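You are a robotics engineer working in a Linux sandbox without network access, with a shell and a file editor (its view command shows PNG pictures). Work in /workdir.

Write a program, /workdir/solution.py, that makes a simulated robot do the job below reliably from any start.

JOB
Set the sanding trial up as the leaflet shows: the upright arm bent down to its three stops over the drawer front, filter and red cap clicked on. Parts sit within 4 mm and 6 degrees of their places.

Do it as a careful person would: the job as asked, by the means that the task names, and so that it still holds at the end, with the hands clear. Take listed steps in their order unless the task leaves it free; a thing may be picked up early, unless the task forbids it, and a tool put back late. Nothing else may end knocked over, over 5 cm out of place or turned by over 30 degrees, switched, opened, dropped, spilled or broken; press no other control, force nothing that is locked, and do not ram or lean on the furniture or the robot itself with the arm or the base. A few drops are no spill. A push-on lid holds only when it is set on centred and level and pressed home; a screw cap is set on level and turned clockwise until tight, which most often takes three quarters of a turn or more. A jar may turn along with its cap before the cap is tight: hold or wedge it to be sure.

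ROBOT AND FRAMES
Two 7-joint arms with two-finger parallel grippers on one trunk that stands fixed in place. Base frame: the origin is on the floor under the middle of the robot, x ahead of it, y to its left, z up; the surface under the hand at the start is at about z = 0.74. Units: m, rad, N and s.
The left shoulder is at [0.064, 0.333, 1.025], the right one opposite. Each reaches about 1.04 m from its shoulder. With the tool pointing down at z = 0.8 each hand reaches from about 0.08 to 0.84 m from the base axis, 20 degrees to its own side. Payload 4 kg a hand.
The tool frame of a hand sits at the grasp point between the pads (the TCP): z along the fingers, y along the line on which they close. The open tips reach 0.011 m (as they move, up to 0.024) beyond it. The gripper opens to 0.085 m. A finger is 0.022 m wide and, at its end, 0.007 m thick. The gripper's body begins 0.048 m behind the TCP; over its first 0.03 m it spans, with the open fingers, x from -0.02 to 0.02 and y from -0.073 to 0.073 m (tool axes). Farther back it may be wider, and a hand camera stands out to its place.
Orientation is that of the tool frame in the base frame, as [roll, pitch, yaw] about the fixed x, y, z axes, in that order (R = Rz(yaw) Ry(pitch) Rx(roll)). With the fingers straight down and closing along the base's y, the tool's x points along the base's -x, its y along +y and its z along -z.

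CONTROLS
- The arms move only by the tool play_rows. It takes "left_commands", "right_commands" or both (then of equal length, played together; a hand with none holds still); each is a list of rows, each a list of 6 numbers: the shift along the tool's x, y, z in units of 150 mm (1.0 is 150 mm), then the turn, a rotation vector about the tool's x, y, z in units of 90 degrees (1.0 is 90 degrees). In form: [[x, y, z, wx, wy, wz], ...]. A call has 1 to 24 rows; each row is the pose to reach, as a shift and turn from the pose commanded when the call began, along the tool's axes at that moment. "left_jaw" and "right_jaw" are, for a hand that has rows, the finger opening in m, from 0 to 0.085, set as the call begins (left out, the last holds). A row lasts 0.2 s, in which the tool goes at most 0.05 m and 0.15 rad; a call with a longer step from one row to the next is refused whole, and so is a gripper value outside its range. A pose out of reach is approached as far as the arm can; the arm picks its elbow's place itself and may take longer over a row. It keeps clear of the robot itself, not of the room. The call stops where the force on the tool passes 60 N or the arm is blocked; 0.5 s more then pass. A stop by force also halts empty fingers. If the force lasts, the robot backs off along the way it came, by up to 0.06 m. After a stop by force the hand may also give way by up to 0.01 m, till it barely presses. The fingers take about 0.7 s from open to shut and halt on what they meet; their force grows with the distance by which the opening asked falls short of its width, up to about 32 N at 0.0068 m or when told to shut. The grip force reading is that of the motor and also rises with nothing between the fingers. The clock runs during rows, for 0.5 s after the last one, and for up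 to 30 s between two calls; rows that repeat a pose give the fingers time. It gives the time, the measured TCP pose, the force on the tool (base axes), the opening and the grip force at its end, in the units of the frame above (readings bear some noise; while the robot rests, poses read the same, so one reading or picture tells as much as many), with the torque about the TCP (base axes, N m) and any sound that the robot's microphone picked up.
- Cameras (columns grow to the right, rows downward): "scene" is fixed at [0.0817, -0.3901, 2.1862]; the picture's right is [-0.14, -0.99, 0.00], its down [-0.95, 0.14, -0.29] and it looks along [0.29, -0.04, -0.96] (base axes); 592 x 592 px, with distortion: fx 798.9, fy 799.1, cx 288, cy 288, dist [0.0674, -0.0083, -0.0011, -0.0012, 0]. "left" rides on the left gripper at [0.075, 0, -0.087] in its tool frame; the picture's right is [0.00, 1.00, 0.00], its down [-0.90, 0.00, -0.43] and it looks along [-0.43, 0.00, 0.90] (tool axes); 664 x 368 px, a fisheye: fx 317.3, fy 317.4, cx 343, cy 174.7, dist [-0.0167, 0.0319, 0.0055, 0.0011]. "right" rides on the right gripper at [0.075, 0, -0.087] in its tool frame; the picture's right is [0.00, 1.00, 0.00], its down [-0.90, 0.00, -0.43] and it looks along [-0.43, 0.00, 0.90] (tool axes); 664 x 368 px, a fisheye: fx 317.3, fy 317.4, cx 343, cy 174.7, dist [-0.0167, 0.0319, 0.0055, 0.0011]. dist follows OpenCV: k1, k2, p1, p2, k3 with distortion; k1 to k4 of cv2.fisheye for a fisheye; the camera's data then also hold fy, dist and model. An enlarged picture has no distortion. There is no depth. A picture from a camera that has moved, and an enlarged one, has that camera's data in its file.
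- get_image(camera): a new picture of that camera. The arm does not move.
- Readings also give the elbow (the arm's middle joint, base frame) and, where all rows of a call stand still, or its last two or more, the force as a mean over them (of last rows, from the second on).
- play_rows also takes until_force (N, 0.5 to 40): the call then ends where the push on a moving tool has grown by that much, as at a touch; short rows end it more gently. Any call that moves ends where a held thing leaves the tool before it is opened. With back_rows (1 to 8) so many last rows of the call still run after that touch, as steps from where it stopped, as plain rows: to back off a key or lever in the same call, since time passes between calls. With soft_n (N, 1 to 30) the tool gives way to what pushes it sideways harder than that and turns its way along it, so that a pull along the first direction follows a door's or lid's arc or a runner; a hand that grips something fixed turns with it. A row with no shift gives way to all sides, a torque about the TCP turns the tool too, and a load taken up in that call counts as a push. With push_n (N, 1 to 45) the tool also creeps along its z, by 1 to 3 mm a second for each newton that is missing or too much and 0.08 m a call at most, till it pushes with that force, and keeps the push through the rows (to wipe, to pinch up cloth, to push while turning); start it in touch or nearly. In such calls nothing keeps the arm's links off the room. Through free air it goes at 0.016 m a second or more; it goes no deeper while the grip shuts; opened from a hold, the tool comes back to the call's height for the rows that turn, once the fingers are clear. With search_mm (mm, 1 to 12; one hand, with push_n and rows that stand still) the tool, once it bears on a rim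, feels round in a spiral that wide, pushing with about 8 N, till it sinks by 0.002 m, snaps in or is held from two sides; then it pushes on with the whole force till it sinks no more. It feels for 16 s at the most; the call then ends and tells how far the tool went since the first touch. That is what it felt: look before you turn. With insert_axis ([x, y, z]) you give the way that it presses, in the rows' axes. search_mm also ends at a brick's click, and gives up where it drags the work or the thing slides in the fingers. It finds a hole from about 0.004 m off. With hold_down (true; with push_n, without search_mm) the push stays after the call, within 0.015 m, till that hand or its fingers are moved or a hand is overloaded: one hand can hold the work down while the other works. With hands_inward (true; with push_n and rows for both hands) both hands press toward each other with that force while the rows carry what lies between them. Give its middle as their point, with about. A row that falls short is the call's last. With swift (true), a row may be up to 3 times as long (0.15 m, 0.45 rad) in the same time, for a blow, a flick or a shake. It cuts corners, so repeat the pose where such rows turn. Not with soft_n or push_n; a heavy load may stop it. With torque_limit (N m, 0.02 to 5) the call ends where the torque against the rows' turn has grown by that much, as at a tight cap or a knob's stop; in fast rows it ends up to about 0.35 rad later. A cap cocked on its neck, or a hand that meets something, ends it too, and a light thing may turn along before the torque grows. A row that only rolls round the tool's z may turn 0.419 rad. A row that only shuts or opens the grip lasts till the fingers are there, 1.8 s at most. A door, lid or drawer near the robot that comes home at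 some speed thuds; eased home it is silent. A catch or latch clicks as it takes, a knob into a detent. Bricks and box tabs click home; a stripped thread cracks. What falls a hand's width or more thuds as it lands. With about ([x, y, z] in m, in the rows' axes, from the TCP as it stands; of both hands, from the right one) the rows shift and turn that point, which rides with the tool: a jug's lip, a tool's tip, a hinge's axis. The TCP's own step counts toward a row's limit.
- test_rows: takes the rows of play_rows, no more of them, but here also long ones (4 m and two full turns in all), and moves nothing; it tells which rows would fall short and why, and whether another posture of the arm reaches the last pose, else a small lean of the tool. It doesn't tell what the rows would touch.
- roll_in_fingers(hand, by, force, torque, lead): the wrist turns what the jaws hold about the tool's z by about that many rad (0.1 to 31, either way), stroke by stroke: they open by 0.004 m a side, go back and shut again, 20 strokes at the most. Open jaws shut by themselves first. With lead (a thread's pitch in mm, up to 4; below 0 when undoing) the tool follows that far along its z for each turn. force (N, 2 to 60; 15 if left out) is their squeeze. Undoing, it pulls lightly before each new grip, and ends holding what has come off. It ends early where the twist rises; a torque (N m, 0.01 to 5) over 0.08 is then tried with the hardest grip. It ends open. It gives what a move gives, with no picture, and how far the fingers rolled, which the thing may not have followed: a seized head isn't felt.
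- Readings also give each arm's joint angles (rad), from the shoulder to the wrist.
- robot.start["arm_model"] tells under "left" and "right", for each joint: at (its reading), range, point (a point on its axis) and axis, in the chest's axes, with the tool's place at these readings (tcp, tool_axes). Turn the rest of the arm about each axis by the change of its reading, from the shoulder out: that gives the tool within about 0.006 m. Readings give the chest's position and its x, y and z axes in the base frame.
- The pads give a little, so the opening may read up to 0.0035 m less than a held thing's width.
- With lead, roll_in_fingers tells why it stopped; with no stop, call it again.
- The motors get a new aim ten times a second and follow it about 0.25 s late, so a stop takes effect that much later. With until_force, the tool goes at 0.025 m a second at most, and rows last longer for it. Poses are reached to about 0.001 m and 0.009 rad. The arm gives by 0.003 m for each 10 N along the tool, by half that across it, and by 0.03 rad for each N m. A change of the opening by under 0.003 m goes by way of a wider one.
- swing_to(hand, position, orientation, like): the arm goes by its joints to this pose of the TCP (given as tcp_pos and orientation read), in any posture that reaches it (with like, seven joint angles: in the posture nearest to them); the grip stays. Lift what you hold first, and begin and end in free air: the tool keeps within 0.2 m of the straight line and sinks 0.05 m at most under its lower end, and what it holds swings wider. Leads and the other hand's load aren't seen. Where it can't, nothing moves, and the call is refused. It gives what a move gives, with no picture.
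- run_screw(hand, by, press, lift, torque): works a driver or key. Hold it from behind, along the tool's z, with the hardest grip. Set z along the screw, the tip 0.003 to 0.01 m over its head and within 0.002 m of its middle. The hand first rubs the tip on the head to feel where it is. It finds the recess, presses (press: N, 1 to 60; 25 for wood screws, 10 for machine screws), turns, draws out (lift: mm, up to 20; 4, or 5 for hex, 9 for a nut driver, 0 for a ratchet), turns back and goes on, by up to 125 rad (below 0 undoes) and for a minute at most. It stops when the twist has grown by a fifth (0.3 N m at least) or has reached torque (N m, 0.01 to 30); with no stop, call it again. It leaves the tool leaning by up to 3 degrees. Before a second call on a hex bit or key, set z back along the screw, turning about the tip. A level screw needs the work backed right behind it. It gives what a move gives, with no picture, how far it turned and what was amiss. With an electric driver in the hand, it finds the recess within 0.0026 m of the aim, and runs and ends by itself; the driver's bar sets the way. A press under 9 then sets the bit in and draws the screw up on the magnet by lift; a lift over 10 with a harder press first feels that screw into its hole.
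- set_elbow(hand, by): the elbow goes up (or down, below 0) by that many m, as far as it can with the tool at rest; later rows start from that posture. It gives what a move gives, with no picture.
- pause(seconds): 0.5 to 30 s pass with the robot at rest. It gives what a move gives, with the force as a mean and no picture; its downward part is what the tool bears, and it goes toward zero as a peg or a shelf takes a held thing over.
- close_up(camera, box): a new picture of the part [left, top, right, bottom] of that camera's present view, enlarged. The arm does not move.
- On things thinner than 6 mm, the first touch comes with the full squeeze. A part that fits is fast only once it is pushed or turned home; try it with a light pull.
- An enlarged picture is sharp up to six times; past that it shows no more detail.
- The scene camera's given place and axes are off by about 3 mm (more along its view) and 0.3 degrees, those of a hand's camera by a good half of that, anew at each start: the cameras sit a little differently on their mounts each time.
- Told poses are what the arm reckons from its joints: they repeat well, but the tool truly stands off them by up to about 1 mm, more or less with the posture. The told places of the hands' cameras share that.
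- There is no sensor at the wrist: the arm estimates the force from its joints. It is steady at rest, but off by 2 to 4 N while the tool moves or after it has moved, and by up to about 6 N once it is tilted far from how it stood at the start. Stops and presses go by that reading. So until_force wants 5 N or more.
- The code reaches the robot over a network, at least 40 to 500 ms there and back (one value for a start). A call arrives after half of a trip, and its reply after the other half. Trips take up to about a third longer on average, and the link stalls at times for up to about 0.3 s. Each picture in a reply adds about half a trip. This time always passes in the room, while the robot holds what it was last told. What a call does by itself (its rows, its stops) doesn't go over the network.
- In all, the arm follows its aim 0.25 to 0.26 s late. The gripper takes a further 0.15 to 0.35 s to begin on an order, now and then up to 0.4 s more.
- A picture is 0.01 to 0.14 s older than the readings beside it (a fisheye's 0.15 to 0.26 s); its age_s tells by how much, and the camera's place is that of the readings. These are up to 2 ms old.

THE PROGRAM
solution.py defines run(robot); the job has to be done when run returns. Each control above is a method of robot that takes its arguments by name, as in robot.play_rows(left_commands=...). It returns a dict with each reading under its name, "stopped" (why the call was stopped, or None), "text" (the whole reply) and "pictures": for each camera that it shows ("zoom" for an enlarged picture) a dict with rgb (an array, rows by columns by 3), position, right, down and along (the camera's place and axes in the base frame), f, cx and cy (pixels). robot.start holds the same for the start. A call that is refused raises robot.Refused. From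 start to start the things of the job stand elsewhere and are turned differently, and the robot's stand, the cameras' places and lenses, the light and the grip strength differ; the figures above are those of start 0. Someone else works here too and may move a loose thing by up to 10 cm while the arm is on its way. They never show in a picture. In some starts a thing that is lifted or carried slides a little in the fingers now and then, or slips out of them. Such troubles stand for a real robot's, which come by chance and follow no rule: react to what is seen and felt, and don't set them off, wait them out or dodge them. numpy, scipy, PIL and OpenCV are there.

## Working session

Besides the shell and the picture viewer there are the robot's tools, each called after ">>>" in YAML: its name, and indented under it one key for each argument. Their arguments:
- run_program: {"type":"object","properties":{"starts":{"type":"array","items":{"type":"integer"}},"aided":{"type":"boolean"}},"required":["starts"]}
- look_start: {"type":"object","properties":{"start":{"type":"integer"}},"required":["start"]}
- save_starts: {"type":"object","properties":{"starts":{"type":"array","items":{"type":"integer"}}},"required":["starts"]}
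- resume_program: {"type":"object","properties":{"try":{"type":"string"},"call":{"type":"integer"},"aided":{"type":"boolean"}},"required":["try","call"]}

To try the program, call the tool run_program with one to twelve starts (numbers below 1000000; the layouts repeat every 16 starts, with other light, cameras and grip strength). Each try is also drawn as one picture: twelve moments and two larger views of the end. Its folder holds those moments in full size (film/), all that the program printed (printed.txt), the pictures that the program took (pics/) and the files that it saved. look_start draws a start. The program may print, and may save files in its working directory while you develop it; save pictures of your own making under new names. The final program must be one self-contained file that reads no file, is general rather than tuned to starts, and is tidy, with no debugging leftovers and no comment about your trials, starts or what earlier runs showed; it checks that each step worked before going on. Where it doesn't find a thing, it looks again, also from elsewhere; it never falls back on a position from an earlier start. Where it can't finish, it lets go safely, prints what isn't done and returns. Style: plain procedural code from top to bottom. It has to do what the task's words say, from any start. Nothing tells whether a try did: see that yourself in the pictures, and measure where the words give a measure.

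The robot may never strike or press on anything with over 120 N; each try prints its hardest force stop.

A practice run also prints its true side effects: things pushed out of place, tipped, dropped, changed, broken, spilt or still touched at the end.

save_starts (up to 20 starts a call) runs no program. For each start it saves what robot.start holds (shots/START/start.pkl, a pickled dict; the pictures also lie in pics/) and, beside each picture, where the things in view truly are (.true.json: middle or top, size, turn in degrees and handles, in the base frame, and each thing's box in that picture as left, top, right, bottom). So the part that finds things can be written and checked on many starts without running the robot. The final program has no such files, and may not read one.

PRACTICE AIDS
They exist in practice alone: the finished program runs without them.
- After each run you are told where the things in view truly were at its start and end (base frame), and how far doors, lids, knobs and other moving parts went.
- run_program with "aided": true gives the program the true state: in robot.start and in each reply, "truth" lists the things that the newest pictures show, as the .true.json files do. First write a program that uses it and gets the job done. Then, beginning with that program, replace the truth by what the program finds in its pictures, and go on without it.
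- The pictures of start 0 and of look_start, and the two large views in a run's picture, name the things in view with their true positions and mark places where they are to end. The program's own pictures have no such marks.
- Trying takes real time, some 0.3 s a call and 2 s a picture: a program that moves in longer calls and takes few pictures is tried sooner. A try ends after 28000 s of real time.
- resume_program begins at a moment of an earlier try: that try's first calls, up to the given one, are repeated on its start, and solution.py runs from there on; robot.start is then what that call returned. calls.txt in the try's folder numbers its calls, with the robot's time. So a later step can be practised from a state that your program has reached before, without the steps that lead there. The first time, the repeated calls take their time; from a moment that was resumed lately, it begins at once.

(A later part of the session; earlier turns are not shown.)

```bash
cd /workdir && cat src/50_cam.py src/55_look.py src/20_kin.py
```

```text
# ---------------------------------------------------------------- cameras

def as_view(picture, name):
    """A picture with its camera's pose (x right, y down, z along) and its lens."""
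    axes = np.column_stack([picture["right"], picture["down"], picture["along"]])
    told = frame(picture["position"], Rotation.from_matrix(axes).as_matrix())
    return SimpleNamespace(name=name, rgb=np.asarray(picture["rgb"]), told=told, pose=told @ S.mounts[name],
                           focal=np.array([picture["f"], picture.get("fy", picture["f"])]),
                           centre=np.array([picture["cx"], picture["cy"]]),
                           model=picture.get("model"), dist=picture.get("dist"), maps={})


def project(view, points):
    local = (np.asarray(points) - view.pose[:3, 3]) @ view.pose[:3, :3]
    flat, depth = local[..., :2], local[..., 2:]
    if view.model == "fisheye":
        angle = np.arctan2(np.linalg.norm(flat, axis=-1, keepdims=True), depth)
        flat = unit(flat) * angle * np.polyval([*view.dist[::-1], 1], angle ** 2)
    else:
        flat = flat / np.maximum(depth, 1e-3)
    if view.model == "radial":
        k1, k2, p1, p2, k3 = view.dist
        square = np.minimum((flat ** 2).sum(-1, keepdims=True), 1)
        flat = flat * (np.polyval([k3, k2, k1, 1], square) + 2 * (flat @ [p2, p1])[..., None]) + square * [p2, p1]
    return flat * view.focal + view.centre


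def rays(view, pixels):
    flat = (np.asarray(pixels, float) - view.centre) / view.focal
    if view.model is None:
        return unit(np.concatenate([flat, np.ones_like(flat[..., :1])], -1)) @ view.pose[:3, :3].T
    guess = flat
    for _ in range(6):
        size = np.linalg.norm(guess, axis=-1, keepdims=True)
        angle = size if view.model == "fisheye" else np.arctan(size)
        along = np.concatenate([unit(guess) * np.sin(angle), np.cos(angle)], -1) @ view.pose[:3, :3].T
        guess = guess + flat - (project(view, view.pose[:3, 3] + along) - view.centre) / view.focal
    return along


def at_height(view, pixels, height):
    along = rays(view, pixels)
    return view.pose[:3, 3] + along * (height - view.pose[2, 3]) / np.minimum(along[..., 2:], -1e-3)


def inside(view, pixels, border=0):
    size = np.array(view.rgb.shape[1::-1])
    return ((pixels >= border) & (pixels <= size - 1 - border)).all(-1)


def sample(view, image, points):
    """The image's values where the points appear; the points make a two-dimensional array."""
    return cv2.remap(image, project(view, points).astype(np.float32), None, cv2.INTER_LINEAR)


def snapshot(name):
    return as_view(S.robot.get_image(camera=name)["pictures"][name], name)


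def camera_pose(hand):
    return tool(hand) @ S.lens_place[hand] @ S.mounts[hand]


def close_up(hand, points, margin):
    """An enlarged picture of the points, with a margin in metres round them."""
    lens = SimpleNamespace(**{**vars(S.lenses[hand]), "pose": camera_pose(hand)})
    points = np.reshape(points, (-1, 3))
    pixels = project(lens, (points[:, None] + margin * np.vstack([np.eye(3), -np.eye(3)])).reshape(-1, 3))
    size = np.array(lens.rgb.shape[1::-1])
    middle, half = (pixels.min(0) + pixels.max(0)) / 2, max(np.ptp(pixels, axis=0).max() / 2, 50)
    box = np.append(np.clip(middle - half, 0, size - 20), np.clip(middle + half, 20, size))
    return as_view(S.robot.close_up(camera=hand, box=box.tolist())["pictures"]["zoom"], hand)


def grey(view):
    return cv2.cvtColor(view.rgb, cv2.COLOR_RGB2GRAY).astype(np.float32)


def grid(x, y, z, step):
    """Points on a level rectangle, as an array of rows."""
    columns, rows = np.meshgrid(np.arange(*x, step), np.arange(*y, step))
    return np.dstack([columns, rows, np.full_like(rows, z)])


def hidden(origin, points, solids, near=0.015):
    """Whether a solid stands between the origin and each point."""
    points = np.reshape(points, (-1, 3))
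    back = origin - points
    lengths = np.linalg.norm(back, axis=1)[:, None, None]
    steps = near + (np.minimum(lengths, 0.55) - near) * np.linspace(0, 1, 45)[:, None] ** 1.5
    return distances(points[:, None] + steps * unit(back)[:, None], solids).min((1, 2)) < 0.003


# ---------------------------------------------------------------- finding the bed

def dark_spots(view, points):
    """Places among the grid of points (1 mm apart) that look like a hole in an even surface."""
    flat = np.log(sample(view, grey(view), points) + 5)
    rim = np.stack([np.roll(flat, np.round(offset[:2]).astype(int), (0, 1)) for offset in circle(9, 12)])
    depth = np.partition(rim, 1, axis=0)[1] - cv2.GaussianBlur(flat, (0, 0), 1.8)
    peaks = (depth > 0.16) & (depth == cv2.dilate(depth, np.ones((13, 13)))) & (rim.std(0) < 0.5 * depth)
    return points[peaks][np.argsort(-depth[peaks])[:250]]


def yellowness(view):
    rgb = cv2.GaussianBlur(view.rgb.astype(np.float32), (0, 0), 1) + 5
    return np.log(rgb[..., 0] / rgb[..., 2])


def match_bed(view):
    """The bed's pose from the pattern of holes in this picture, and the number of holes that agree."""
    spots = dark_spots(view, grid((0.15, 0.95), (-0.95, 0.95), BED_Z, 0.001))
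    spots = spots[:, 0] + 1j * spots[:, 1]
    holes = np.vstack([BED_HOLES, BLOCK_HOLES]) @ [1, 1j, 0]
    colour = yellowness(view)
    on, off = grid((-0.13, 0.06), (-0.085, 0.06), BED_Z, 0.02), grid((-0.28, 0.1), (-0.122, -0.115), BOARD_Z, 0.02)
    best = None, 0
    for a, b in ((0, 1), (2, 3), (4, 5), (0, 4), (1, 5), (0, 2), (1, 3), (3, 4), (2, 5), (0, 5), (1, 4)):
        spans = spots - spots[:, None]
        for i, j in zip(*np.nonzero(np.abs(np.abs(spans) - abs(holes[b] - holes[a])) < 0.004)):
            spin = np.exp(1j * np.angle(spans[i, j] / (holes[b] - holes[a])))
            misses = np.abs(spots - (spots[i] + (holes[:, None] - holes[a]) * spin))
            found = misses.min(1) < np.repeat([0.005, 0.011], 6)
            if found[:6].sum() < 4 or found.sum() <= max(best[1], 4):
                continue
            seen, known = spots[misses.argmin(1)][found], holes[found]
            spin = np.exp(1j * np.angle(np.vdot(known - known.mean(), seen - seen.mean())))
            origin = seen.mean() - spin * known.mean()
            bed = frame([origin.real, origin.imag, 0]) @ turn(Z * np.angle(spin))
            contrast = np.median(sample(view, colour, apply(bed, off))) - np.median(sample(view, colour, apply(bed, on)))
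            if contrast > 0.15 and bed[:3, 3] @ bed[:3, 1] > 0:
                best = bed, found.sum()
    return best


# ---------------------------------------------------------------- choosing views

def view_options(points, ranges, slant, unlike, solids):
    """Tool poses from which the points are in plain view, at best from the given slant to the
    vertical and from another side than the earlier views."""
    points = np.reshape(points, (-1, 3))
    centre = points.mean(0)
    lens = S.lens_place["left"]
    options = []
    for rank, distance in enumerate(ranges):
        for yaw in np.arange(0, 360, 15) * DEG:
            for pitch in np.array([-25, -12, 0, 12, 30, 45, 62]) * DEG:
                camera = tool_axes(yaw, pitch) @ lens
                sight = apply(turn(camera[:3, 0] * 4 * DEG), camera[:3, 2])
                origin = centre - distance * sight
                sameness = sum(max(0, 1 - np.arccos(np.clip(sight @ unit(centre - old), -1, 1)) / (42 * DEG))
                               for old in unlike)
                cost = 0.6 * rank + 2 * abs(np.arccos(-sight[2]) - slant) + 0.8 * max(pitch, 0) + 6 * sameness
                options.append(SimpleNamespace(cost=cost, origin=origin,
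                                               path=[shifted(tool_axes(yaw, pitch), origin - camera[:3, 3])]))
    for option in options:
        option.cost += 8 * hidden(option.origin, points, solids).mean()
    return options


def go_look(points, ranges, slant=25 * DEG, unlike=(), hands=None, skip=()):
    """Bring a hand's camera to a view of the points, and return that hand."""
    options = view_options(points, ranges, slant, unlike, scene_solids(skip))
    choice = choose(options, hand_balls(0.085), airspace_solids(), hands or S.hands, least=0.025)
    if choice is None:
        raise Trouble("no hand can get a view")
    travel(choice.hand, choice.posture)
    if opening_of(choice.hand) < 0.08 and S.held[choice.hand] is None:
        set_jaw(choice.hand, 0.085)
    return choice.hand


# ---------------------------------------------------------------- measuring the bed

def find_hole(view, guess, reach):
    """Middle of the hole within reach of the guess, in the guess's level plane, or None."""
    step, radius = 0.00025, 0.0043
    size = reach + 0.008
    points = guess + grid((-size, size), (-size, size), 0, step)
    if not inside(view, project(view, guess + circle(0.007, 8))).all():
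        return None
    image = grey(view)
    pattern = (np.linalg.norm(grid((-0.007, 0.0071), (-0.007, 0.0071), 0, step), axis=2) > radius).astype(np.float32)
    _, score, _, (column, row) = cv2.minMaxLoc(cv2.matchTemplate(sample(view, image, points), pattern, cv2.TM_CCOEFF_NORMED))
    if score < 0.75:
        return None
    middle = points[row + len(pattern) // 2, column + len(pattern) // 2]
    spokes, radii = circle(1, 32), np.arange(0.003, 0.0058, 0.00005)
    profiles = cv2.GaussianBlur(sample(view, image, middle + spokes[:, None] * radii[:, None]), (9, 1), 2.5)
    edges = radii[np.gradient(profiles, axis=1).argmax(1)]
    fit = least_squares(lambda p: (spokes[:, :2] @ p[:2] + p[2] - edges) * 1e3, [0, 0, radius],
                        loss="cauchy", f_scale=0.15)
    return middle + [*fit.x[:2], 0] if abs(fit.x[2] - radius) < 0.0007 else None


def small_move(values):
    return frame(values[:3] * 1e-3) @ turn(values[3:] * 1e-3)


def adjust_cameras():
    """Fit the bed's pose and the errors of the camera mounts to all sightings of the holes."""
    start = S.bed

    def unpack(values):
        bed = start @ small_move(np.array([values[0], values[1], 0, 0, 0, values[2]]))
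        return bed, {"left": small_move(values[3:9]), "right": small_move(values[9:15])}

    def misses(values):
        bed, mounts = unpack(values)
        sags = values[15:].reshape(-1, 6)
        rows = [values[3:15] / 2.5, (sags / [0.5, 0.5, 0.5, 1, 1, 1]).ravel()]
        for (view, holes, pixels), sag in zip(S.sightings, sags):
            view.pose = view.told @ mounts[view.name] @ small_move(sag)
            rows.append((project(view, apply(bed, holes)) - pixels).ravel() / 0.5)
        return np.concatenate(rows)

    S.bed, mounts = unpack(least_squares(misses, np.zeros(15 + 6 * len(S.sightings)), loss="soft_l1", f_scale=2).x)
    S.mounts.update(mounts)


def calibrate(hand):
    """Look at the bed's holes from several sides, to learn how this hand's camera really sits."""
    origins, greys = [], []
    for _ in range(6):
        try:
            go_look(on_bed(BED_HOLES), [0.21, 0.27], 28 * DEG, origins, [hand])
        except Trouble:
            break
        view = close_up(hand, on_bed(BED_HOLES), 0.022)
        origins.append(view.pose[:3, 3])
        found = [find_hole(view, hole, 0.014) for hole in on_bed(BED_HOLES)]
        seen = [i for i, hole in enumerate(found) if hole is not None]
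        if len(seen) >= 4:
            face = sample(view, view.rgb, on_bed(grid((-0.11, 0.02), (-0.055, -0.005), BED_Z, 0.004)))
            greys.append(np.median(face, axis=(0, 1)) + 4)
            S.greys[hand] = np.median(greys, axis=0)
            S.sightings.append((view, BED_HOLES[seen], project(view, [found[i] for i in seen])))
            adjust_cameras()
        if len(greys) == 4:
            break
    return len(greys) >= 3


def wake_up(robot):
    S.robot, S.reading, S.random = robot, dict(robot.start), np.random.default_rng(0)
    S.arms = {hand: read_arm(hand) for hand in HANDS}
    S.parked = {hand: parking_posture(hand) for hand in HANDS}
    S.mounts = {name: np.eye(4) for name in ("scene",) + HANDS}
    S.lenses = {name: as_view(robot.start["pictures"][name], name) for name in S.mounts}
    S.lens_place = {hand: np.linalg.inv(tool(hand)) @ S.lenses[hand].told for hand in HANDS}
    S.held, S.way_out, S.greys, S.overlooked = dict.fromkeys(HANDS), dict.fromkeys(HANDS), {}, {}
    S.bed, S.busy, S.parts, S.sightings, S.bend, S.clicked = None, None, [], [], np.zeros(3), False
    S.aim, S.shunned = np.eye(4), []


def overviews():
    """Sets of pictures of the whole bench: those of the start, then new ones with the arms raised."""
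    yield S.lenses.values()
    for hand in HANDS:
        glide(hand, shifted(tool(hand), Z * max(1.22 - tool(hand)[2, 3], 0)))
        park(hand)
    yield [snapshot("scene")]
    for y in (0, -0.45, 0.45):
        yield [snapshot(go_look([0.5, y, BED_Z], [0.62, 0.7], hands=HANDS))]


def find_bed():
    for views in overviews():
        S.bed, _ = max((match_bed(view) for view in views), key=lambda match: match[1])
        if S.bed is not None:
            break
    else:
        raise Stuck("the bed is nowhere to be seen")
    S.last_seen = on_bed(NEST)
    S.rails = [S.bed @ frame([x, 0.185, TABLE_Z + 0.009]) for x in (0.322, 0.398)]
    S.leaflets = [S.bed @ frame([x, 0.15, TABLE_Z]) for x in (-0.12, 0.0)]


# ---------------------------------------------------------------- the robot's arms

def joints(hand):
    return np.array(S.reading[hand + "_joint angles"])


def tool(hand):
    axes = Rotation.from_euler("xyz", S.reading[hand + "_orientation"]).as_matrix()
    return frame(S.reading[hand + "_tcp_pos"], axes)


def other(hand):
    return HANDS[1 - HANDS.index(hand)]


def read_arm(hand):
    model = S.reading["arm_model"][hand]
    chest = frame(S.reading["chest position"], np.array(S.reading["chest axes"]).T)
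    return SimpleNamespace(at=np.array(model["at"]), limits=np.array(model["range"]),
                           points=apply(chest, model["point"]),
                           axes=unit(np.array(model["axis"]) @ chest[:3, :3].T),
                           tool=chest @ frame(model["tcp"], np.array(model["tool_axes"]).T))


def chain(hand, postures):
    """Tool poses, joint points and joint axes for an array of postures."""
    arm = S.arms[hand]
    count = len(postures)
    axes, shift = np.tile(np.eye(3), (count, 1, 1)), np.zeros((count, 3))
    points, directions = [], []
    for point, axis, angle in zip(arm.points, arm.axes, (postures - arm.at).T):
        points.append(axes @ point + shift)
        directions.append(axes @ axis)
        skew = np.cross(np.eye(3), axis)
        angle = angle[:, None, None]
        axes = axes @ (np.eye(3) + np.sin(angle) * skew + (1 - np.cos(angle)) * (skew @ skew))
        shift = points[-1] - axes @ point
    poses = np.tile(np.eye(4), (count, 1, 1))
    poses[:, :3, :3], poses[:, :3, 3] = axes, shift
    return poses @ arm.tool, np.stack(points, 1), np.stack(directions, 1)


def follow(hand, postures, goals, steps=4):
    """The postures that reach the goal poses with the least joint motion, and which got there."""
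    for step in range(steps + 1):
        poses, points, axes = chain(hand, postures)
        twist = Rotation.from_matrix(goals[:, :3, :3] @ poses[:, :3, :3].transpose(0, 2, 1)).as_rotvec()
        miss = np.hstack([goals[:, :3, 3] - poses[:, :3, 3], twist])
        if step == steps:
            return postures, np.linalg.norm(miss, axis=1) < 0.002
        rates = np.concatenate([np.cross(axes, poses[:, None, :3, 3] - points), axes], 2)
        square = rates.transpose(0, 2, 1) @ rates + 1e-4 * np.eye(6)
        change = (rates @ np.linalg.solve(square, miss[..., None]))[..., 0]
        postures = postures + change / np.maximum(1, np.abs(change).max(1, keepdims=True) / 0.4)


def limit_room(hand, postures):
    low, high = S.arms[hand].limits.T
    return np.minimum(postures - low, high - postures).min(-1)


def zyz_angles(axes, sign):
    return np.stack([np.arctan2(sign * axes[:, 1, 2], sign * axes[:, 0, 2]),
                     sign * np.arccos(np.clip(axes[:, 2, 2], -1, 1)),
                     np.arctan2(sign * axes[:, 2, 1], -sign * axes[:, 2, 0])], 1)


def wrist_lines(hand, goals):
    """The lines from the shoulder to the wrist for these tool poses, and the two links' lengths."""
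    points = S.arms[hand].points
    wrists = goals[:, :3, 3] - np.linalg.norm(S.arms[hand].tool[:3, 3] - points[5]) * goals[:, :3, 2]
    return (wrists - np.append(points[0, :2], points[1, 2]),
            np.linalg.norm(points[3] - points[1]), np.linalg.norm(points[5] - points[3]))


def spare_reach(hand, goals):
    line, upper, fore = wrist_lines(hand, goals)
    return upper + fore - np.linalg.norm(line, axis=1)


def postures_for(hand, goals):
    """Postures with a raised elbow that reach the goals: (index of the goal, posture, swivel)."""
    line, upper, fore = wrist_lines(hand, goals)
    span = np.linalg.norm(line, axis=1)
    index, swivel = np.meshgrid(np.flatnonzero((span > 0.23) & (span < upper + fore - 0.004)),
                                np.arange(-60, 61, 15) * DEG)
    index, swivel = index.ravel(), swivel.ravel()
    if not len(index):
        return index, np.zeros((0, 7)), swivel
    line, span = line[index], span[index, None]
    side = unit(np.cross(Z, line))
    hinge = np.cos(swivel)[:, None] * side + np.sin(swivel)[:, None] * np.cross(unit(line), side)
    lead = (upper ** 2 + span ** 2 - fore ** 2) / (2 * upper * span)
    first = lead * unit(line) + np.sqrt(1 - lead ** 2) * np.cross(unit(line), hinge)
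    second = unit(line - upper * first)
    bend = np.arccos(np.clip((first * second).sum(1, keepdims=True), -1, 1))
    at_shoulder = np.stack([np.cross(hinge, first), hinge, first], 2)
    at_wrist = np.stack([np.cross(hinge, second), hinge, second], 1) @ (goals[index, :3, :3] * [-1, -1, 1])
    sense = np.sign(S.arms[hand].axes[0, 2])
    seeds = np.vstack([np.hstack([zyz_angles(at_shoulder, a), bend, zyz_angles(at_wrist, b)])
                       for a in (1, -1) for b in (1, -1)]) * [sense, 1, -sense, 1, -sense, 1, -sense]
    index, swivel = np.tile(index, 4), np.tile(swivel, 4)
    keep = (limit_room(hand, seeds) > 0.03) & (np.abs(seeds[:, 2]) < 2.3)
    index, seeds, swivel = index[keep], seeds[keep], swivel[keep]
    if not len(index):
        return index, seeds, swivel
    postures, reached = follow(hand, seeds, goals[index], 3)
    return index[reached], postures[reached], swivel[reached]


def hand_balls(opening):
    """Spheres (x, y, z, radius) that enclose the gripper, in the tool frame."""
    tip, half = tip_reach(opening), opening / 2
    balls = [(0.075, 0, -0.104, 0.028), (0.045, 0, -0.118, 0.020), (-0.042, 0, -0.091, 0.022),
             (-0.042, 0, -0.110, 0.022), (0, 0, -0.070, 0.030), (0, 0, -0.108, 0.047),
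             (0, 0, -0.150, 0.050), (0, 0, -0.195, 0.050), (0.055, 0, -0.149, 0.024)]
    for side in (-1, 1):
        balls += [(x, side * (half + 0.0037), tip - 0.0037, 0.0037) for x in (-0.0075, 0, 0.0075)]
        balls += [(x, side * (half + y), tip, 0) for x in (-0.011, 0.011) for y in (0, 0.007)]
        balls += [(x, side * (half + 0.0065), tip - back, 0.0065)
                  for x in (-0.005, 0.005) for back in (0.013, 0.023, 0.033)]
        balls += [(x, side * (half + 0.016), tip - 0.047, 0.014) for x in (-0.007, 0.007)]
        balls += [(0, side * (half / 2 + 0.035), tip / 2 - 0.058, 0.021), (0, side * 0.055, -0.073, 0.023),
                  (0, side * (half / 2 + 0.012), -0.045, 0.022), (0.056, side * 0.030, -0.149, 0.025)]
    return np.array(balls)


ARM_RADII = np.array([0.062, 0.066, 0.072, 0.088, 0.072, 0.062, 0.060, 0.068, 0.080, 0.064])


def arm_balls(poses, points):
    """Centres of the spheres that enclose the upper arm, the forearm and the wrist."""
    shoulder, elbow, wrist = points[:, 1], points[:, 3], points[:, 5]
    return np.stack([shoulder + share * (elbow - shoulder) for share in (0.45, 0.65, 0.83, 1)]
                    + [elbow + share * (wrist - elbow) for share in (0.2, 0.4, 0.6, 0.8, 1)]
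                    + [wrist + 0.06 * poses[:, :3, 2]], 1)
```

```bash
cd /workdir && cat src/60_fit.py src/65_find.py; cat my/drys.sh my/dry.py my/w.py
```

```text
# ---------------------------------------------------------------- measuring a part

def ramp(values, low, high):
    return np.clip((values - low) / (high - low), 0, 1)


def likeness(view, colour):
    """An image that steps up by about one on the way into a thing of this colour. Colours are
    taken relative to the grey of the bed."""
    if colour not in view.maps:
        raw = cv2.GaussianBlur(view.rgb.astype(np.float32), (0, 0), 1.2 if view.model is None else 0.6)
        red, green, blue = np.moveaxis(np.log((raw + 4) / S.greys[view.name]), 2, 0)
        warm, yellow = red - green, green - blue
        golden = ramp(yellow - 1.3 * warm, 0.25, 0.5)
        view.maps[colour] = {
            "orange": lambda: ramp(warm, 0.28, 0.52) * ramp(yellow - 0.68 * warm, -0.15, 0) * (1 - golden),
            "red": lambda: ramp(warm, 0.35, 0.7) * ramp(0.68 * warm - yellow, -0.1, 0.05),
            "gold": lambda: np.maximum(golden, ramp(raw[..., :2].min(2), 235, 250)),
            "white": lambda: 2 * np.maximum(green, -0.4) - 6 * np.clip(yellow - 0.1, 0, 0.2),
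            "black": lambda: np.maximum(-1.2 * green, -0.2) - 2.5 * np.clip(yellow, 0, 0.35),
            "cream": lambda: ramp(yellow, 0.03, 0.06) * ramp(yellow, 0.24, 0.16) * ramp(green, -0.6, -0.3),
            "pale": lambda: ramp(yellow, 0.34, 0.24) * ramp(green, -0.9, -0.6),
            "paper": lambda: ramp(yellow, 0.3, 0.12),
            "beech": lambda: 2 * warm + 2 * yellow + green,
            "any": lambda: np.dstack([green, 2 * warm, 2 * yellow]),
        }[colour]().astype(np.float32)
    return view.maps[colour]


def outline(view, pieces, pose):
    """Points of the part that lie on its outline in this view, with the outline's normals."""
    points, normals = [], []
    for piece in pieces:
        pixels = project(view, apply(pose, piece))
        hull = cv2.convexHull(pixels.astype(np.float32), returnPoints=False)[:, 0]
        sides = pixels[np.roll(hull, -1)] - pixels[hull]
        ends = np.append(0, np.cumsum(np.linalg.norm(sides, axis=1) ** 0.8 + 1e-6))
        side, share = np.divmod(np.interp((np.arange(72) + 0.5) / 72 * ends[-1], ends, np.arange(len(ends))), 1)
        side = side.astype(int)
        points.append(piece[hull[side]] + share[:, None] * (piece[np.roll(hull, -1)[side]] - piece[hull[side]]))
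        normals.append(unit(sides[side] @ [[0, -1], [1, 0]]))
    return np.vstack(points), np.vstack(normals)


def profiles_across(view, colour, places, normals, reach):
    """How much the likeness drops, going outward, at offsets within reach of each place. Also
    returns those offsets, the places' pixels, and the pixels per metre there."""
    pixels = project(view, places)
    scale = view.focal[0] / np.linalg.norm(places - view.pose[:3, 3], axis=1)
    half = max(0.0004, 1.5 / scale.mean())
    offsets = np.linspace(-1, 1, 61) * (reach + half)
    probes = pixels[:, None] + normals[:, None] * (scale[:, None] * offsets)[..., None]
    values = cv2.remap(likeness(view, colour), probes.astype(np.float32), None, cv2.INTER_LINEAR,
                       borderMode=cv2.BORDER_REPLICATE)
    span = max(1, int(round(half / (offsets[1] - offsets[0]))))
    drops = cv2.blur(values[:, :-2 * span] - values[:, 2 * span:], (span // 2 * 2 + 1, 1))
    return drops, offsets[span:-span], pixels, scale


def find_edges(view, kind, pose, reach):
    """For points on the part's outline, the strongest edge within reach along the normal."""
    points, normals = outline(view, kind.pieces, pose)
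    drops, offsets, pixels, scale = profiles_across(view, kind.colour, apply(pose, points), normals, reach)
    miss = offsets[(drops * (1 - 0.2 * (offsets / offsets[-1]) ** 2)).argmax(1)]
    shown = inside(view, pixels, 3)
    return SimpleNamespace(points=points, normals=normals, scale=scale, miss=miss, shown=shown,
                           targets=pixels + normals * (scale * miss)[:, None],
                           weights=ramp(drops.max(1), 0.1, 0.35) * shown)


def support(view, kind, pose):
    """The share of the part's outline that the picture bears out."""
    edges = find_edges(view, kind, pose, 0.003 if view.model else 0.0015)
    near = np.exp(-(edges.miss / max(0.0006, 1.5 / edges.scale.mean())) ** 2)
    return (edges.weights * near).sum() / max(edges.shown.sum(), 0.6 * len(near))


def pleat_support(view, pose):
    """The share of the filter's side, between its black ends, that shows as pale pleats."""
    facing = unit(apply(np.linalg.inv(pose), view.pose[:3, 3]) * [1, 1, 0])
    rim = np.array([apply(turn(Z * angle), 0.014 * facing) for angle in np.linspace(-0.7, 0.7, 9)])
    side = rim + np.linspace(0.016, 0.039, 8)[:, None, None] * Z
    return sample(view, likeness(view, "pale"), apply(pose, side)).mean()


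def mark_support(view, kind, pose):
    """Above zero if the pins, the hole or the pleats show where this pose would have them, else below."""
    if kind.name == "filter":
        return pleat_support(view, pose) - 0.7
    if not kind.marks:
        return 0.0
    points, normals = outline(view, kind.marks, pose)
    drops, _, pixels, _ = profiles_across(view, "any", apply(pose, points), normals, 0.0007)
    body = cv2.convexHull(project(view, apply(pose, kind.pieces[0])).astype(np.float32))
    beyond = np.array([cv2.pointPolygonTest(body, pixel.tolist(), True) < -4 for pixel in pixels])
    from_below = (view.pose[:3, 3] - pose[:3, 3]) @ pose[:3, 2] < -0.02
    shown = (beyond | from_below) & inside(view, pixels, 3)
    return np.mean(shown * (ramp(np.linalg.norm(drops, axis=2).max(1), 0.1, 0.4) - 0.55))


def fit_pose(views, kind, pose, reaches=(0.012, 0.008, 0.006, 0.004, 0.003, 0.002, 0.001, 0.001), prior=None):
    """Move the pose until the part's outline lies on the edges in all views; the prior, if any,
    gives further residuals for a pose. The arm is not quite where it reckons, so with several
    views each camera may shift a little. Returns the pose and the views so shifted."""
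    about = frame(Z * kind.height / 2)
    shifts = np.zeros(2 * len(views))
    damping = np.diag([1e-2] * 3 + [4e-5] * 3 + [1e-2 if len(views) > 1 else 1e6] * len(shifts))

    def moved(change):
        places = (shifts + change[6:]).reshape(-1, 2) * 1e-3
        return (pose @ about @ small_move(change[:6]) @ np.linalg.inv(about),
                [SimpleNamespace(**{**vars(view), "pose": view.pose @ frame([*place, 0])})
                 for view, place in zip(views, places)])

    def misses(change):
        there, cameras = moved(change)
        rows = [((project(camera, apply(there, edges.points)) - edges.targets) * edges.normals).sum(1)
                / edges.scale * 1e3 for camera, edges in zip(cameras, found)]
        return np.concatenate(rows + [2.5 * (shifts + change[6:]), prior(there) if prior else []])

    for reach in reaches:
        change = np.zeros(len(damping))
        found = [find_edges(camera, kind, pose, reach) for camera in moved(change)[1]]
        weights = np.concatenate([edges.weights for edges in found])
        start = misses(change)
        rates = np.column_stack([(misses(0.1 * step) - start) / 0.1 for step in np.eye(len(change))])
        for spread in np.array([1000, 700, 500, 350, 300, 300]) * reach:
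            left = (start + rates @ change)[:len(weights)]
            trust = np.append(weights / (1 + (left / spread) ** 2), np.ones(len(start) - len(weights)))
            change = -np.linalg.solve(rates.T @ (rates * trust[:, None]) + damping, rates.T @ (trust * start))
        pose, cameras = moved(change)
        shifts = shifts + change[6:]
    return pose, cameras


def near_pose(pose, place, axes, shift, twist):
    """A prior: the point of the part at that place stays within about shift (m), and the part
    turns by about twist (rad) at most, along and about each of the given axes."""
    local = apply(np.linalg.inv(pose), place)
    return lambda there: np.append((apply(there, local) - place) @ axes / shift,
                                   pose[:3, :3] @ turn_between(pose, there) @ axes / twist)


def first_guesses(kind, heading):
    """Orientations from which a fit reaches every way in which such a part may lie."""
    if kind.length:
        rolls = range(0, 360, 30) if kind.name == "fence" else (0, -20, 20, -40, 40)
        return [turn(Z * heading) @ turn(X * roll * DEG) for roll in rolls]
    tilt = (40 if kind.name == "ring" else 90) * DEG
    return [np.eye(4), turn(X * np.pi)] + [turn(Z * (heading + yaw)) @ turn(X * tilt)
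                                           for yaw in np.arange(0, 360, 45) * DEG]


def tidy_pose(kind, pose):
    """A round part's pose with its y level; one that is all but plumb is taken as plumb."""
    axis, centre = pose[:3, 2], apply(pose, Z * kind.height / 2)
    if kind.length:
        return pose
    tilt = np.arccos(np.clip(abs(axis[2]) if kind.name == "ring" else axis[2], -1, 1))
    if np.sin(tilt) < np.sin(6 * DEG):
        axes = frame(axes=S.bed[:3, :3]) @ turn(Y * np.pi * (tilt > 1))
    else:
        axis = axis * np.sign(axis[2]) if kind.name == "ring" else axis
        axes = turn(Z * np.arctan2(axis[1], axis[0])) @ turn(Y * tilt)
    return frame(centre) @ axes @ frame(-Z * kind.height / 2)


def rate_fit(views, kind, guess, solids):
    """Fit a resting part from this first pose; returns a score of about one at best, and the pose."""
    pose, cameras = fit_pose(views, kind, guess)
    afloat = distances(apply(pose, corners(kind)), solids).min()
    score = np.mean([support(view, kind, pose) + 0.6 * mark_support(view, kind, pose) for view in cameras])
    return score - 0.25 * ramp(afloat, 0.0015, 0.006), tidy_pose(kind, pose)


def best_fit(views, kind, place, orientations, solids):
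    """The likeliest pose of a part seen about there, its score, and its lead over the best fit
    that points another way."""
    fits = [rate_fit(views, kind, frame(place + Z * rise) @ axes @ frame(-eye_catcher(kind, axes)), solids)
            for rise in (-0.008, 0, 0.008) for axes in orientations]
    centre = apply(max(fits, key=lambda fit: fit[0])[1], Z * kind.height / 2)
    fits += [rate_fit(views, kind, frame(centre) @ axes @ frame(-Z * kind.height / 2), solids) for axes in orientations]
    score, pose = max(fits, key=lambda fit: fit[0])
    rival = max([value for value, there in fits if there[:3, 2] @ pose[:3, 2] < np.cos(30 * DEG)], default=0)
    return pose, score, score - rival


# ---------------------------------------------------------------- finding things on the bench

SURVEY_SPOTS = [(0.27, -0.07), (0.2, 0.13), (0.0, 0.08), (-0.02, -0.1), (-0.3, -0.05), (-0.28, 0.1)]
OUTER_SPOTS = [(0.4, -0.05), (-0.15, 0.0), (-0.42, 0.0)]
LEAFLET = SimpleNamespace(colour="paper", height=0.0, pieces=[squared((0.21, 0.04, 0)) + Y * 0.04])
RAIL = SimpleNamespace(colour="beech", height=0.0, pieces=[squared((0.023, 0.1, 0.009), (0.023, 0.1, -0.009))])


def look_over(spots):
    """A wide picture of each spot, from another side than the last times."""
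    views = []
    for spot in spots:
        origins = S.overlooked.setdefault(spot, [])
        try:
            hand = go_look(on_bed([*spot, BED_Z] + circle(0.06, 6)), [0.34, 0.40], 20 * DEG, origins[-3:])
        except Trouble:
            continue
        views.append(snapshot(hand))
        origins.append(views[-1].pose[:3, 3])
    return views


def fit_flat(views, shape, guesses):
    """The best score and pose for a thing that can only shift and turn on the table."""
    fits = []
    for guess in guesses:
        prior = near_pose(guess, guess[:3, 3], np.eye(3), [0.1, 0.1, 1e-5], [1e-4, 1e-4, 1])
        pose, cameras = fit_pose(views, shape, guess, (0.02, 0.015, 0.01, 0.006, 0.004, 0.003), prior)
        fits.append((sum(support(view, shape, pose) for view in cameras), pose))
    return max(fits, key=lambda fit: fit[0])


def find_neighbours(views):
    """Measure where the leaflet and the two door rails stand, to keep clear of them."""
    lean = turn(X * 60 * DEG)
    score, pose = fit_flat(views, LEAFLET, [S.bed @ frame([x, y, TABLE_Z]) @ lean
                                            for x in (-0.12, -0.06, 0) for y in (0.155, 0.18, 0.205)])
    if score > 0.6:
        S.leaflets = [pose @ lean.T]
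    for i, rail in enumerate(S.rails):
        score, pose = fit_flat(views, RAIL, [rail @ frame([x, y, 0])
                                             for x in (-0.02, 0, 0.02) for y in (-0.025, 0, 0.025)])
        if score > 0.6:
            S.rails[i] = pose


def blobs(view, kind, look):
    """Patches of the picture that may be a part of this kind."""
    colour, level, least, most = look
    mask = cv2.morphologyEx(np.uint8(likeness(view, colour) > 0.45), cv2.MORPH_OPEN, np.ones((3, 3)))
    tall = leaflet_solids() + sum(link_solids(S.bend), [])
    found = []
    for contour in cv2.findContours(mask, cv2.RETR_LIST, cv2.CHAIN_APPROX_NONE)[0]:
        pixels = contour[:, 0].astype(float)
        if len(pixels) < 12 or not inside(view, pixels, 2).all() or cv2.contourArea(contour, True) > 0:
            continue
        rim = np.float32(at_height(view, pixels, level)[:, :2] * 1e3)
        (x, y), sides, angle = cv2.minAreaRect(rim)
        place = np.array([x / 1e3, y / 1e3, level])
        sight, local = unit(place - view.pose[:3, 3]), in_bed(place)
        area = cv2.contourArea(rim) * -sight[2]
        if (least < area < most and (max(sides) > 90) == bool(kind.length) and sight[2] < -0.6
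                and (local[:2] > np.subtract(TABLE_CORNER, 0.02)).all() and (local[:2] < [0.56, 0.36]).all()
                and not hidden(view.pose[:3, 3], place + sight * (0.755 - level) / sight[2], tall, 0)[0]):
            found.append(SimpleNamespace(place=place, sight=sight, area=area,
                                         heading=(angle + 90 * (sides[1] > sides[0])) * DEG))
    return found


def candidates(views, kind, look):
    """Places and headings at which a part of this kind seems to lie; the plainest first."""
    found = sorted(sum((blobs(view, kind, look) for view in views), []), key=lambda blob: -blob.area)
    groups = []
    while found:
        near = [np.linalg.norm(blob.place - found[0].place) < max(0.02, kind.length / 3, 0.7 * kind.width)
                for blob in found]
        groups.append([blob for blob, close in zip(found, near) if close])
        found = [blob for blob, close in zip(found, near) if not close]
    places = []
    for group in sorted(groups, key=lambda group: -sum(blob.area for blob in group)):
        across = [np.eye(3) - 0.98 * np.outer(blob.sight, blob.sight) for blob in group]
        places.append((np.linalg.solve(sum(across), sum(a @ blob.place for a, blob in zip(across, group))),
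                       group[0].heading))
    return places


def measure(kind, place, orientations, skip=()):
    """The pose of the part seen about there, from two or three close views; None if it isn't there."""
    points = place + apply(orientations[0], circle(0.012, 4) + np.outer([1, 0, -1, 0], X * 0.4 * kind.length))
    views = []
    for slant in np.array([33, 45, 45]) * DEG:
        hand = go_look(points, [0.22, 0.28, 0.33], slant, [view.pose[:3, 3] for view in views], skip=skip)
        views.append(close_up(hand, points, 0.035 if kind.height > 0.03 else 0.025))
        if len(views) > 1:
            pose, score, lead = best_fit(views, kind, place, orientations, scene_solids(skip))
            if score < 0.35 or (score > 0.72 and lead > 0.1):
                break
    return pose if score > 0.58 else None


def is_known(kind, place):
    return any(part.kind is kind and distances(place, [part_solid(part)])[0] < 0.006 for part in S.parts)


def missing(kind):
    return kind.count - sum(part.kind is kind for part in S.parts)


def take_stock(views):
    """Measure the parts that these wide pictures show and that are not yet known."""
    queue = []
    for kind in KINDS.values():
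        for rarity, look in enumerate(kind.looks):
            fresh = [spot for spot in candidates(views, kind, look) if not is_known(kind, spot[0])]
            queue += [(max(rank + 1 - missing(kind), 0) + rarity / 2, -in_bed(place)[0], kind, place, heading)
                      for rank, (place, heading) in enumerate(fresh[:missing(kind) + 3])]
    for _, _, kind, place, heading in sorted(queue, key=lambda entry: entry[:2]):
        if missing(kind) and not is_known(kind, place):
            try:
                pose = measure(kind, place, first_guesses(kind, heading))
            except Trouble:
                continue
            if pose is not None and not is_known(kind, apply(pose, Z * kind.height / 2)):
                S.parts.append(SimpleNamespace(kind=kind, pose=pose, placed=False, in_hand=None, nudged=0 * X))


def search_for(kind):
    """Look for the missing parts of this kind: first round where one was last seen, then everywhere."""
    x, y, _ = np.round(in_bed(S.last_seen), 2)
    for spots in ([(x, y), (x, y)], SURVEY_SPOTS, SURVEY_SPOTS + OUTER_SPOTS):
        take_stock(look_over(spots))
        if not missing(kind):
            return
    raise Stuck(f"a {kind.name} is nowhere to be seen")


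#!/bin/bash
# dry runs (I or I:J or I:J:x,y,yaw), summary of carries that are not final
cd /workdir; export OMP_NUM_THREADS=1 OPENBLAS_NUM_THREADS=1
printf "%s\n" "$@" | xargs -P2 -I{} timeout 400 python3 my/dry.py {}
for i in "$@"; do echo -n "$i: "; grep "PICK\|PRINT\|Error\|END$" /tmp/d$i/log.txt | grep -v " final " | sed -E 's/\[ *([0-9]+)\|[^]]*\] PICK (.{3})[a-z ]*\[[^]]*\] (.)[a-z]* (.)[a-z]* ([0-9>]*) .*/\2:\3\4\5/; s/\[ *([0-9]+)\|[^]]*\] END/\1s/; s/\[[^]]*\] PRINT//; s/The sanding trial is set up./OK/' | head -9 | tr '\n' ' '; echo; done
# offline dry run of the whole job with a kinematic robot and stubbed perception
exec(open('my/w.py').read())
import os
A=sys.argv[1].split(':'); I=int(A[0]); measured(I)
if len(A)>1:
    measured(int(A[1])); inv=np.linalg.inv(S.bed); loc=[(p.kind,inv@p.pose) for p in S.parts]; lf=[inv@l for l in S.leaflets]; rl=inv@S.rail
    measured(I)
    if len(A)>2: x,y,w=map(float,A[2].split(',')); S.bed=frame([x,y,0])@turn(Z*w*DEG); S.hands=[h for h in HANDS if np.linalg.norm((S.arms[h].points[0]-on_bed(NEST))[:2])<0.8]
    S.parts=[SimpleNamespace(kind=k,pose=S.bed@p,placed=False,in_hand=None) for k,p in loc]; S.leaflets=[S.bed@l for l in lf]; S.rail=S.bed@rl; fixrails()
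base=dict(vars(S)); st=start(I); fake=S.robot; os.makedirs(f'/tmp/d{sys.argv[1]}',exist_ok=True); os.chdir(f'/tmp/d{sys.argv[1]}')
def get_ready():
    for k in ('bed','leaflets','rails','parts','hands','last_seen'): setattr(S,k,base[k])
    for h in HANDS: park(h)
def glance(hand,kind,pose,*prior): SUP.extend([1,1,1]); return pose
def view_stub(): pass
def measure(kind,place,orientations,skip=()): return skip[0].pose
_pr=Fake.play_rows
def play_rows(self,**k):
    h='left' if 'left_commands' in k else 'right'
    stop=k.get('until_force')==7 and opening_of(h)==0
    if stop: k[h+'_commands']=k[h+'_commands'][:max(1,len(k[h+'_commands'])*2//3)]
    r=_pr(self,**k); r['text']=''; r['stopped']='felt' if stop else None
    if h+'_jaw' in k and sys._getframe(3).f_code.co_name=='pick_up' and S.way_out[h] and len(S.way_out[h])==2: r[h+'_opening']=opening_of(h)-PLAY-.002
    return {**{a:b for a,b in S.reading.items() if a.startswith(h)},**r}
Fake.play_rows=play_rows
for f in ('dev_log','dev_run'): exec(compile(open(f'/workdir/src/{f}.py').read(),f,'exec'))
run(Fake(st))
import sys; sys.path.insert(0,'my')
exec(open('my/lib.py').read()); exec(open('my/data.py').read()); exec(open('my/fake.py').read())
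def fixrails():
    r=[S.bed@frame([x,.185,TABLE_Z+.009]) for x in(.322,.398)]
    if np.linalg.norm((S.rail-r[0])[:3,3])<.04: r[0]=S.rail
    S.rails=r
def world(i):
    wake_up(Fake(start(i))); find_bed(); S.bed=truebed(i); T=tl(i)
    for h in HANDS: S.reading.update(S.robot.state(h,S.parked[h]))
    S.hands=[h for h in HANDS if np.linalg.norm((S.arms[h].points[0]-on_bed(NEST))[:2])<0.8]
    lf=[t for t in T if t['name']=='leaflet']
    if lf: S.leaflets=[frame([*lf[0]['centre'][:2],TABLE_Z])@turn(Z*lf[0]['yaw']*DEG)@frame(-Y*.096)]
    rl=[t for t in T if t['name']=='door rail']
    S.rail=S.bed@frame([0.322,0.185,TABLE_Z+0.009])
    if rl: S.rail=frame(min(rl,key=lambda t:np.linalg.norm(t['centre']-S.rail[:3,3]))['centre'],S.bed[:3,:3])
    S.parts=truth_parts(i); fixrails()
def measured(i):
    world(i); f=glob.glob(f'runs/*_start{i}/state.pkl')
    if f:
        D=pickle.load(open(sorted(f)[0],'rb')); S.bed,S.leaflets,S.rail=D['bed'],D['leaflets'],D['rail']
        S.parts=[SimpleNamespace(kind=KINDS[n],pose=p,placed=False,in_hand=None) for n,p,_ in D['parts']]; fixrails()
tl_=lambda p:np.degrees(np.arccos(np.clip(-p[2,2],-1,1)))
from pic import picture
def restore(run,ck='state.pkl'):
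    i=int(run.split('start')[1]); wake_up(Fake(start(i) if os.path.exists(f'shots/{i}') else start(i%16)))
    D=pickle.load(open(f'runs/{run}/{ck}','rb'))
    for k,v in D.items():
        if k not in('parts','truth'): setattr(S,k,v)
    S.parts=[SimpleNamespace(kind=KINDS[n],pose=p,placed=pl,in_hand=None) for n,p,pl in D['parts']]
    for h in HANDS: S.reading.update(S.robot.state(h,S.parked[h]))
    if 'rails' not in D: fixrails()
    return D
def runview(run,n,hand):
    return as_view(loadpic(picture('runs/'+run,n)),hand)
def draw(v,sets):
    im=v.rgb[...,::-1].copy()
    for P in sets:
        for q in project(v,P): cv2.circle(im,tuple((np.clip(q,-1e3,1e4)*16).astype(int)),24,(0,255,0),-1,cv2.LINE_AA,4)
    return im
```

```bash
cd /workdir && cat my/tight.py my/t41.py my/t40.py
```

```text
# shared: a world with one part at a random rest pose
exec(open('my/w.py').read())
import time
def stage(I,name):
    measured(I); K=KINDS[name]; order=ON_BED+ON_HEAD
    for n in order[:order.index(name)]:
        if n=='filter': S.bend=STOPS.copy()
        for p in parts_of(KINDS[n],False): p.pose,p.placed=seats(KINDS[n])[0],True
    if name=='filter': S.bend=STOPS.copy()
    return parts_of(K,False)[0]
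def rest(K,sol,x,y,yaw):
    ax=turn(Z*yaw)@turn(Y*np.pi/2*(K.name!='ring'))@frame(-Z*K.height/2); P=corners(K)
    for z in (BED_Z,BOARD_Z,TABLE_Z):
        pose=shifted(ax,on_bed([x,y,z])-Z*apply(ax,P)[:,2].min()); Q=apply(pose,P)
        if distances(on_bed([x,y,z]),sol).min()<1e-4:
            return pose if distances(Q[Q[:,2]>z+.002],sol).min()>0.0005 else None
def random_rest(part,rng,roll):
    K=part.kind; sol=scene_solids([part])
    while True:
        x,y,yaw=rng.uniform(-.3,.38),rng.uniform(-.17,.2),rng.uniform(0,6.3); pose=rest(K,sol,x,y,yaw)
        if pose is not None: break
    if roll:
        d=np.array([np.cos(yaw+1.57),np.sin(yaw+1.57)])*.002
        for _ in range(40):
            q=rest(K,sol,x+d[0],y+d[1],yaw)
            if q is None or y<-.18: break
            x,y,pose=x+d[0],y+d[1],q
    return tidy_pose(K,pose)
def where(part):
    m=in_bed(middle(part)); a=part.pose[:3,2]@S.bed[:3,:3]
    return '(%.3f,%.3f,%.0f)'%(m[0],m[1],np.degrees(np.arctan2(a[1],a[0]))%180)
import re
def real_case(s):
    run=f'016_start{s}'; L=open(f'runs/{run}/log.txt').read().split('\n'); i=next(k for k,l in enumerate(L) if 'cannot be gr' in l)
    name=re.search(r'the ([a-z ]+) cannot',L[i]).group(1); n=[int(x) for x in re.findall(r'\] #(\d+)','\n'.join(L[:i]))][-1]
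    ck=max(int(f[3:-4]) for f in os.listdir('runs/'+run) if f.startswith('ck_') and int(f[3:-4])<=n)
    restore(run,f'ck_{ck}.pkl'); K=KINDS[name]; S.busy=None
    if missing(K):
        l=[l for l in L[:i] if ' FIT '+name in l and float(re.search(r'score (\S+)',l).group(1))>.58][-1]
        m,a=[np.array(x.split(),float) for x in re.findall(r'\[([^\]]*)\]',l.split('->')[1])]; a=unit(a)
        ax=turn(Z*np.arctan2(a[1],a[0]))@turn(Y*np.arccos(a[2]))
        if name=='fence': ax=turn(Z*(-47+135)*DEG)@turn(X*np.pi)
        S.parts.append(SimpleNamespace(kind=K,pose=S.bed@frame(m)@ax@frame(-Z*K.height/2),placed=False,in_hand=None))
    return parts_of(K,False)[-1]
def rescue(part,verbose=False):
    part.nudged=0*X; o=where(part); t=time.time(); res='stuck'
    for k in range(5):
        c=plan_way(part)
        if c is not None: res='ok'; break
        c=plan_nudge(part,.0015) or plan_nudge(part,-.002)
        if c is None: break
        part.nudged=c.ahead; part.pose=shifted(part.pose,(c.path[6]-c.path[4])[:3,3]-.003*c.ahead); sol=scene_solids([part])
        for _ in range(30):
            if distances(apply(part.pose,corners(part.kind)),sol).min()>0.001: part.pose=shifted(part.pose,-Z*.001)
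        o+=' >%s t%.0f'%(where(part),tl_(c.path[4]))
    return res,k,o.replace('0.','.')+' %.0fs'%(time.time()-t)
exec(open('my/tight.py').read())
D=[d for d in pickle.load(open(f'my/{sys.argv[2]}0.pkl','rb'))+pickle.load(open(f'my/{sys.argv[2]}1.pkl','rb')) if d[3]=='X'][int(sys.argv[1])::2]
import collections; C=collections.Counter(); bad=[]
for I,n,p,_ in D:
    part=stage(I,n); part.pose=p; r,k,o=rescue(part); C[r+str(k)]+=1
    if r!='ok':
        near=[q.kind.name for q in S.parts if q is not part and not q.placed and distances(apply(part.pose,corners(part.kind)),[part_solid(q)]).min()<.025]
        print('%d%s%s'%(I,n[0],o),*near,flush=True)
print(dict(C))
exec(open('my/tight.py').read())
for s in (29,30,32,33,35,38,39):
    part=real_case(s); print(s,part.kind.name,'tilt %.0f'%np.degrees(np.arccos(part.pose[2,2])),'leaflet',in_bed(S.leaflets[0][:3,3]).round(3),*rescue(part))
```

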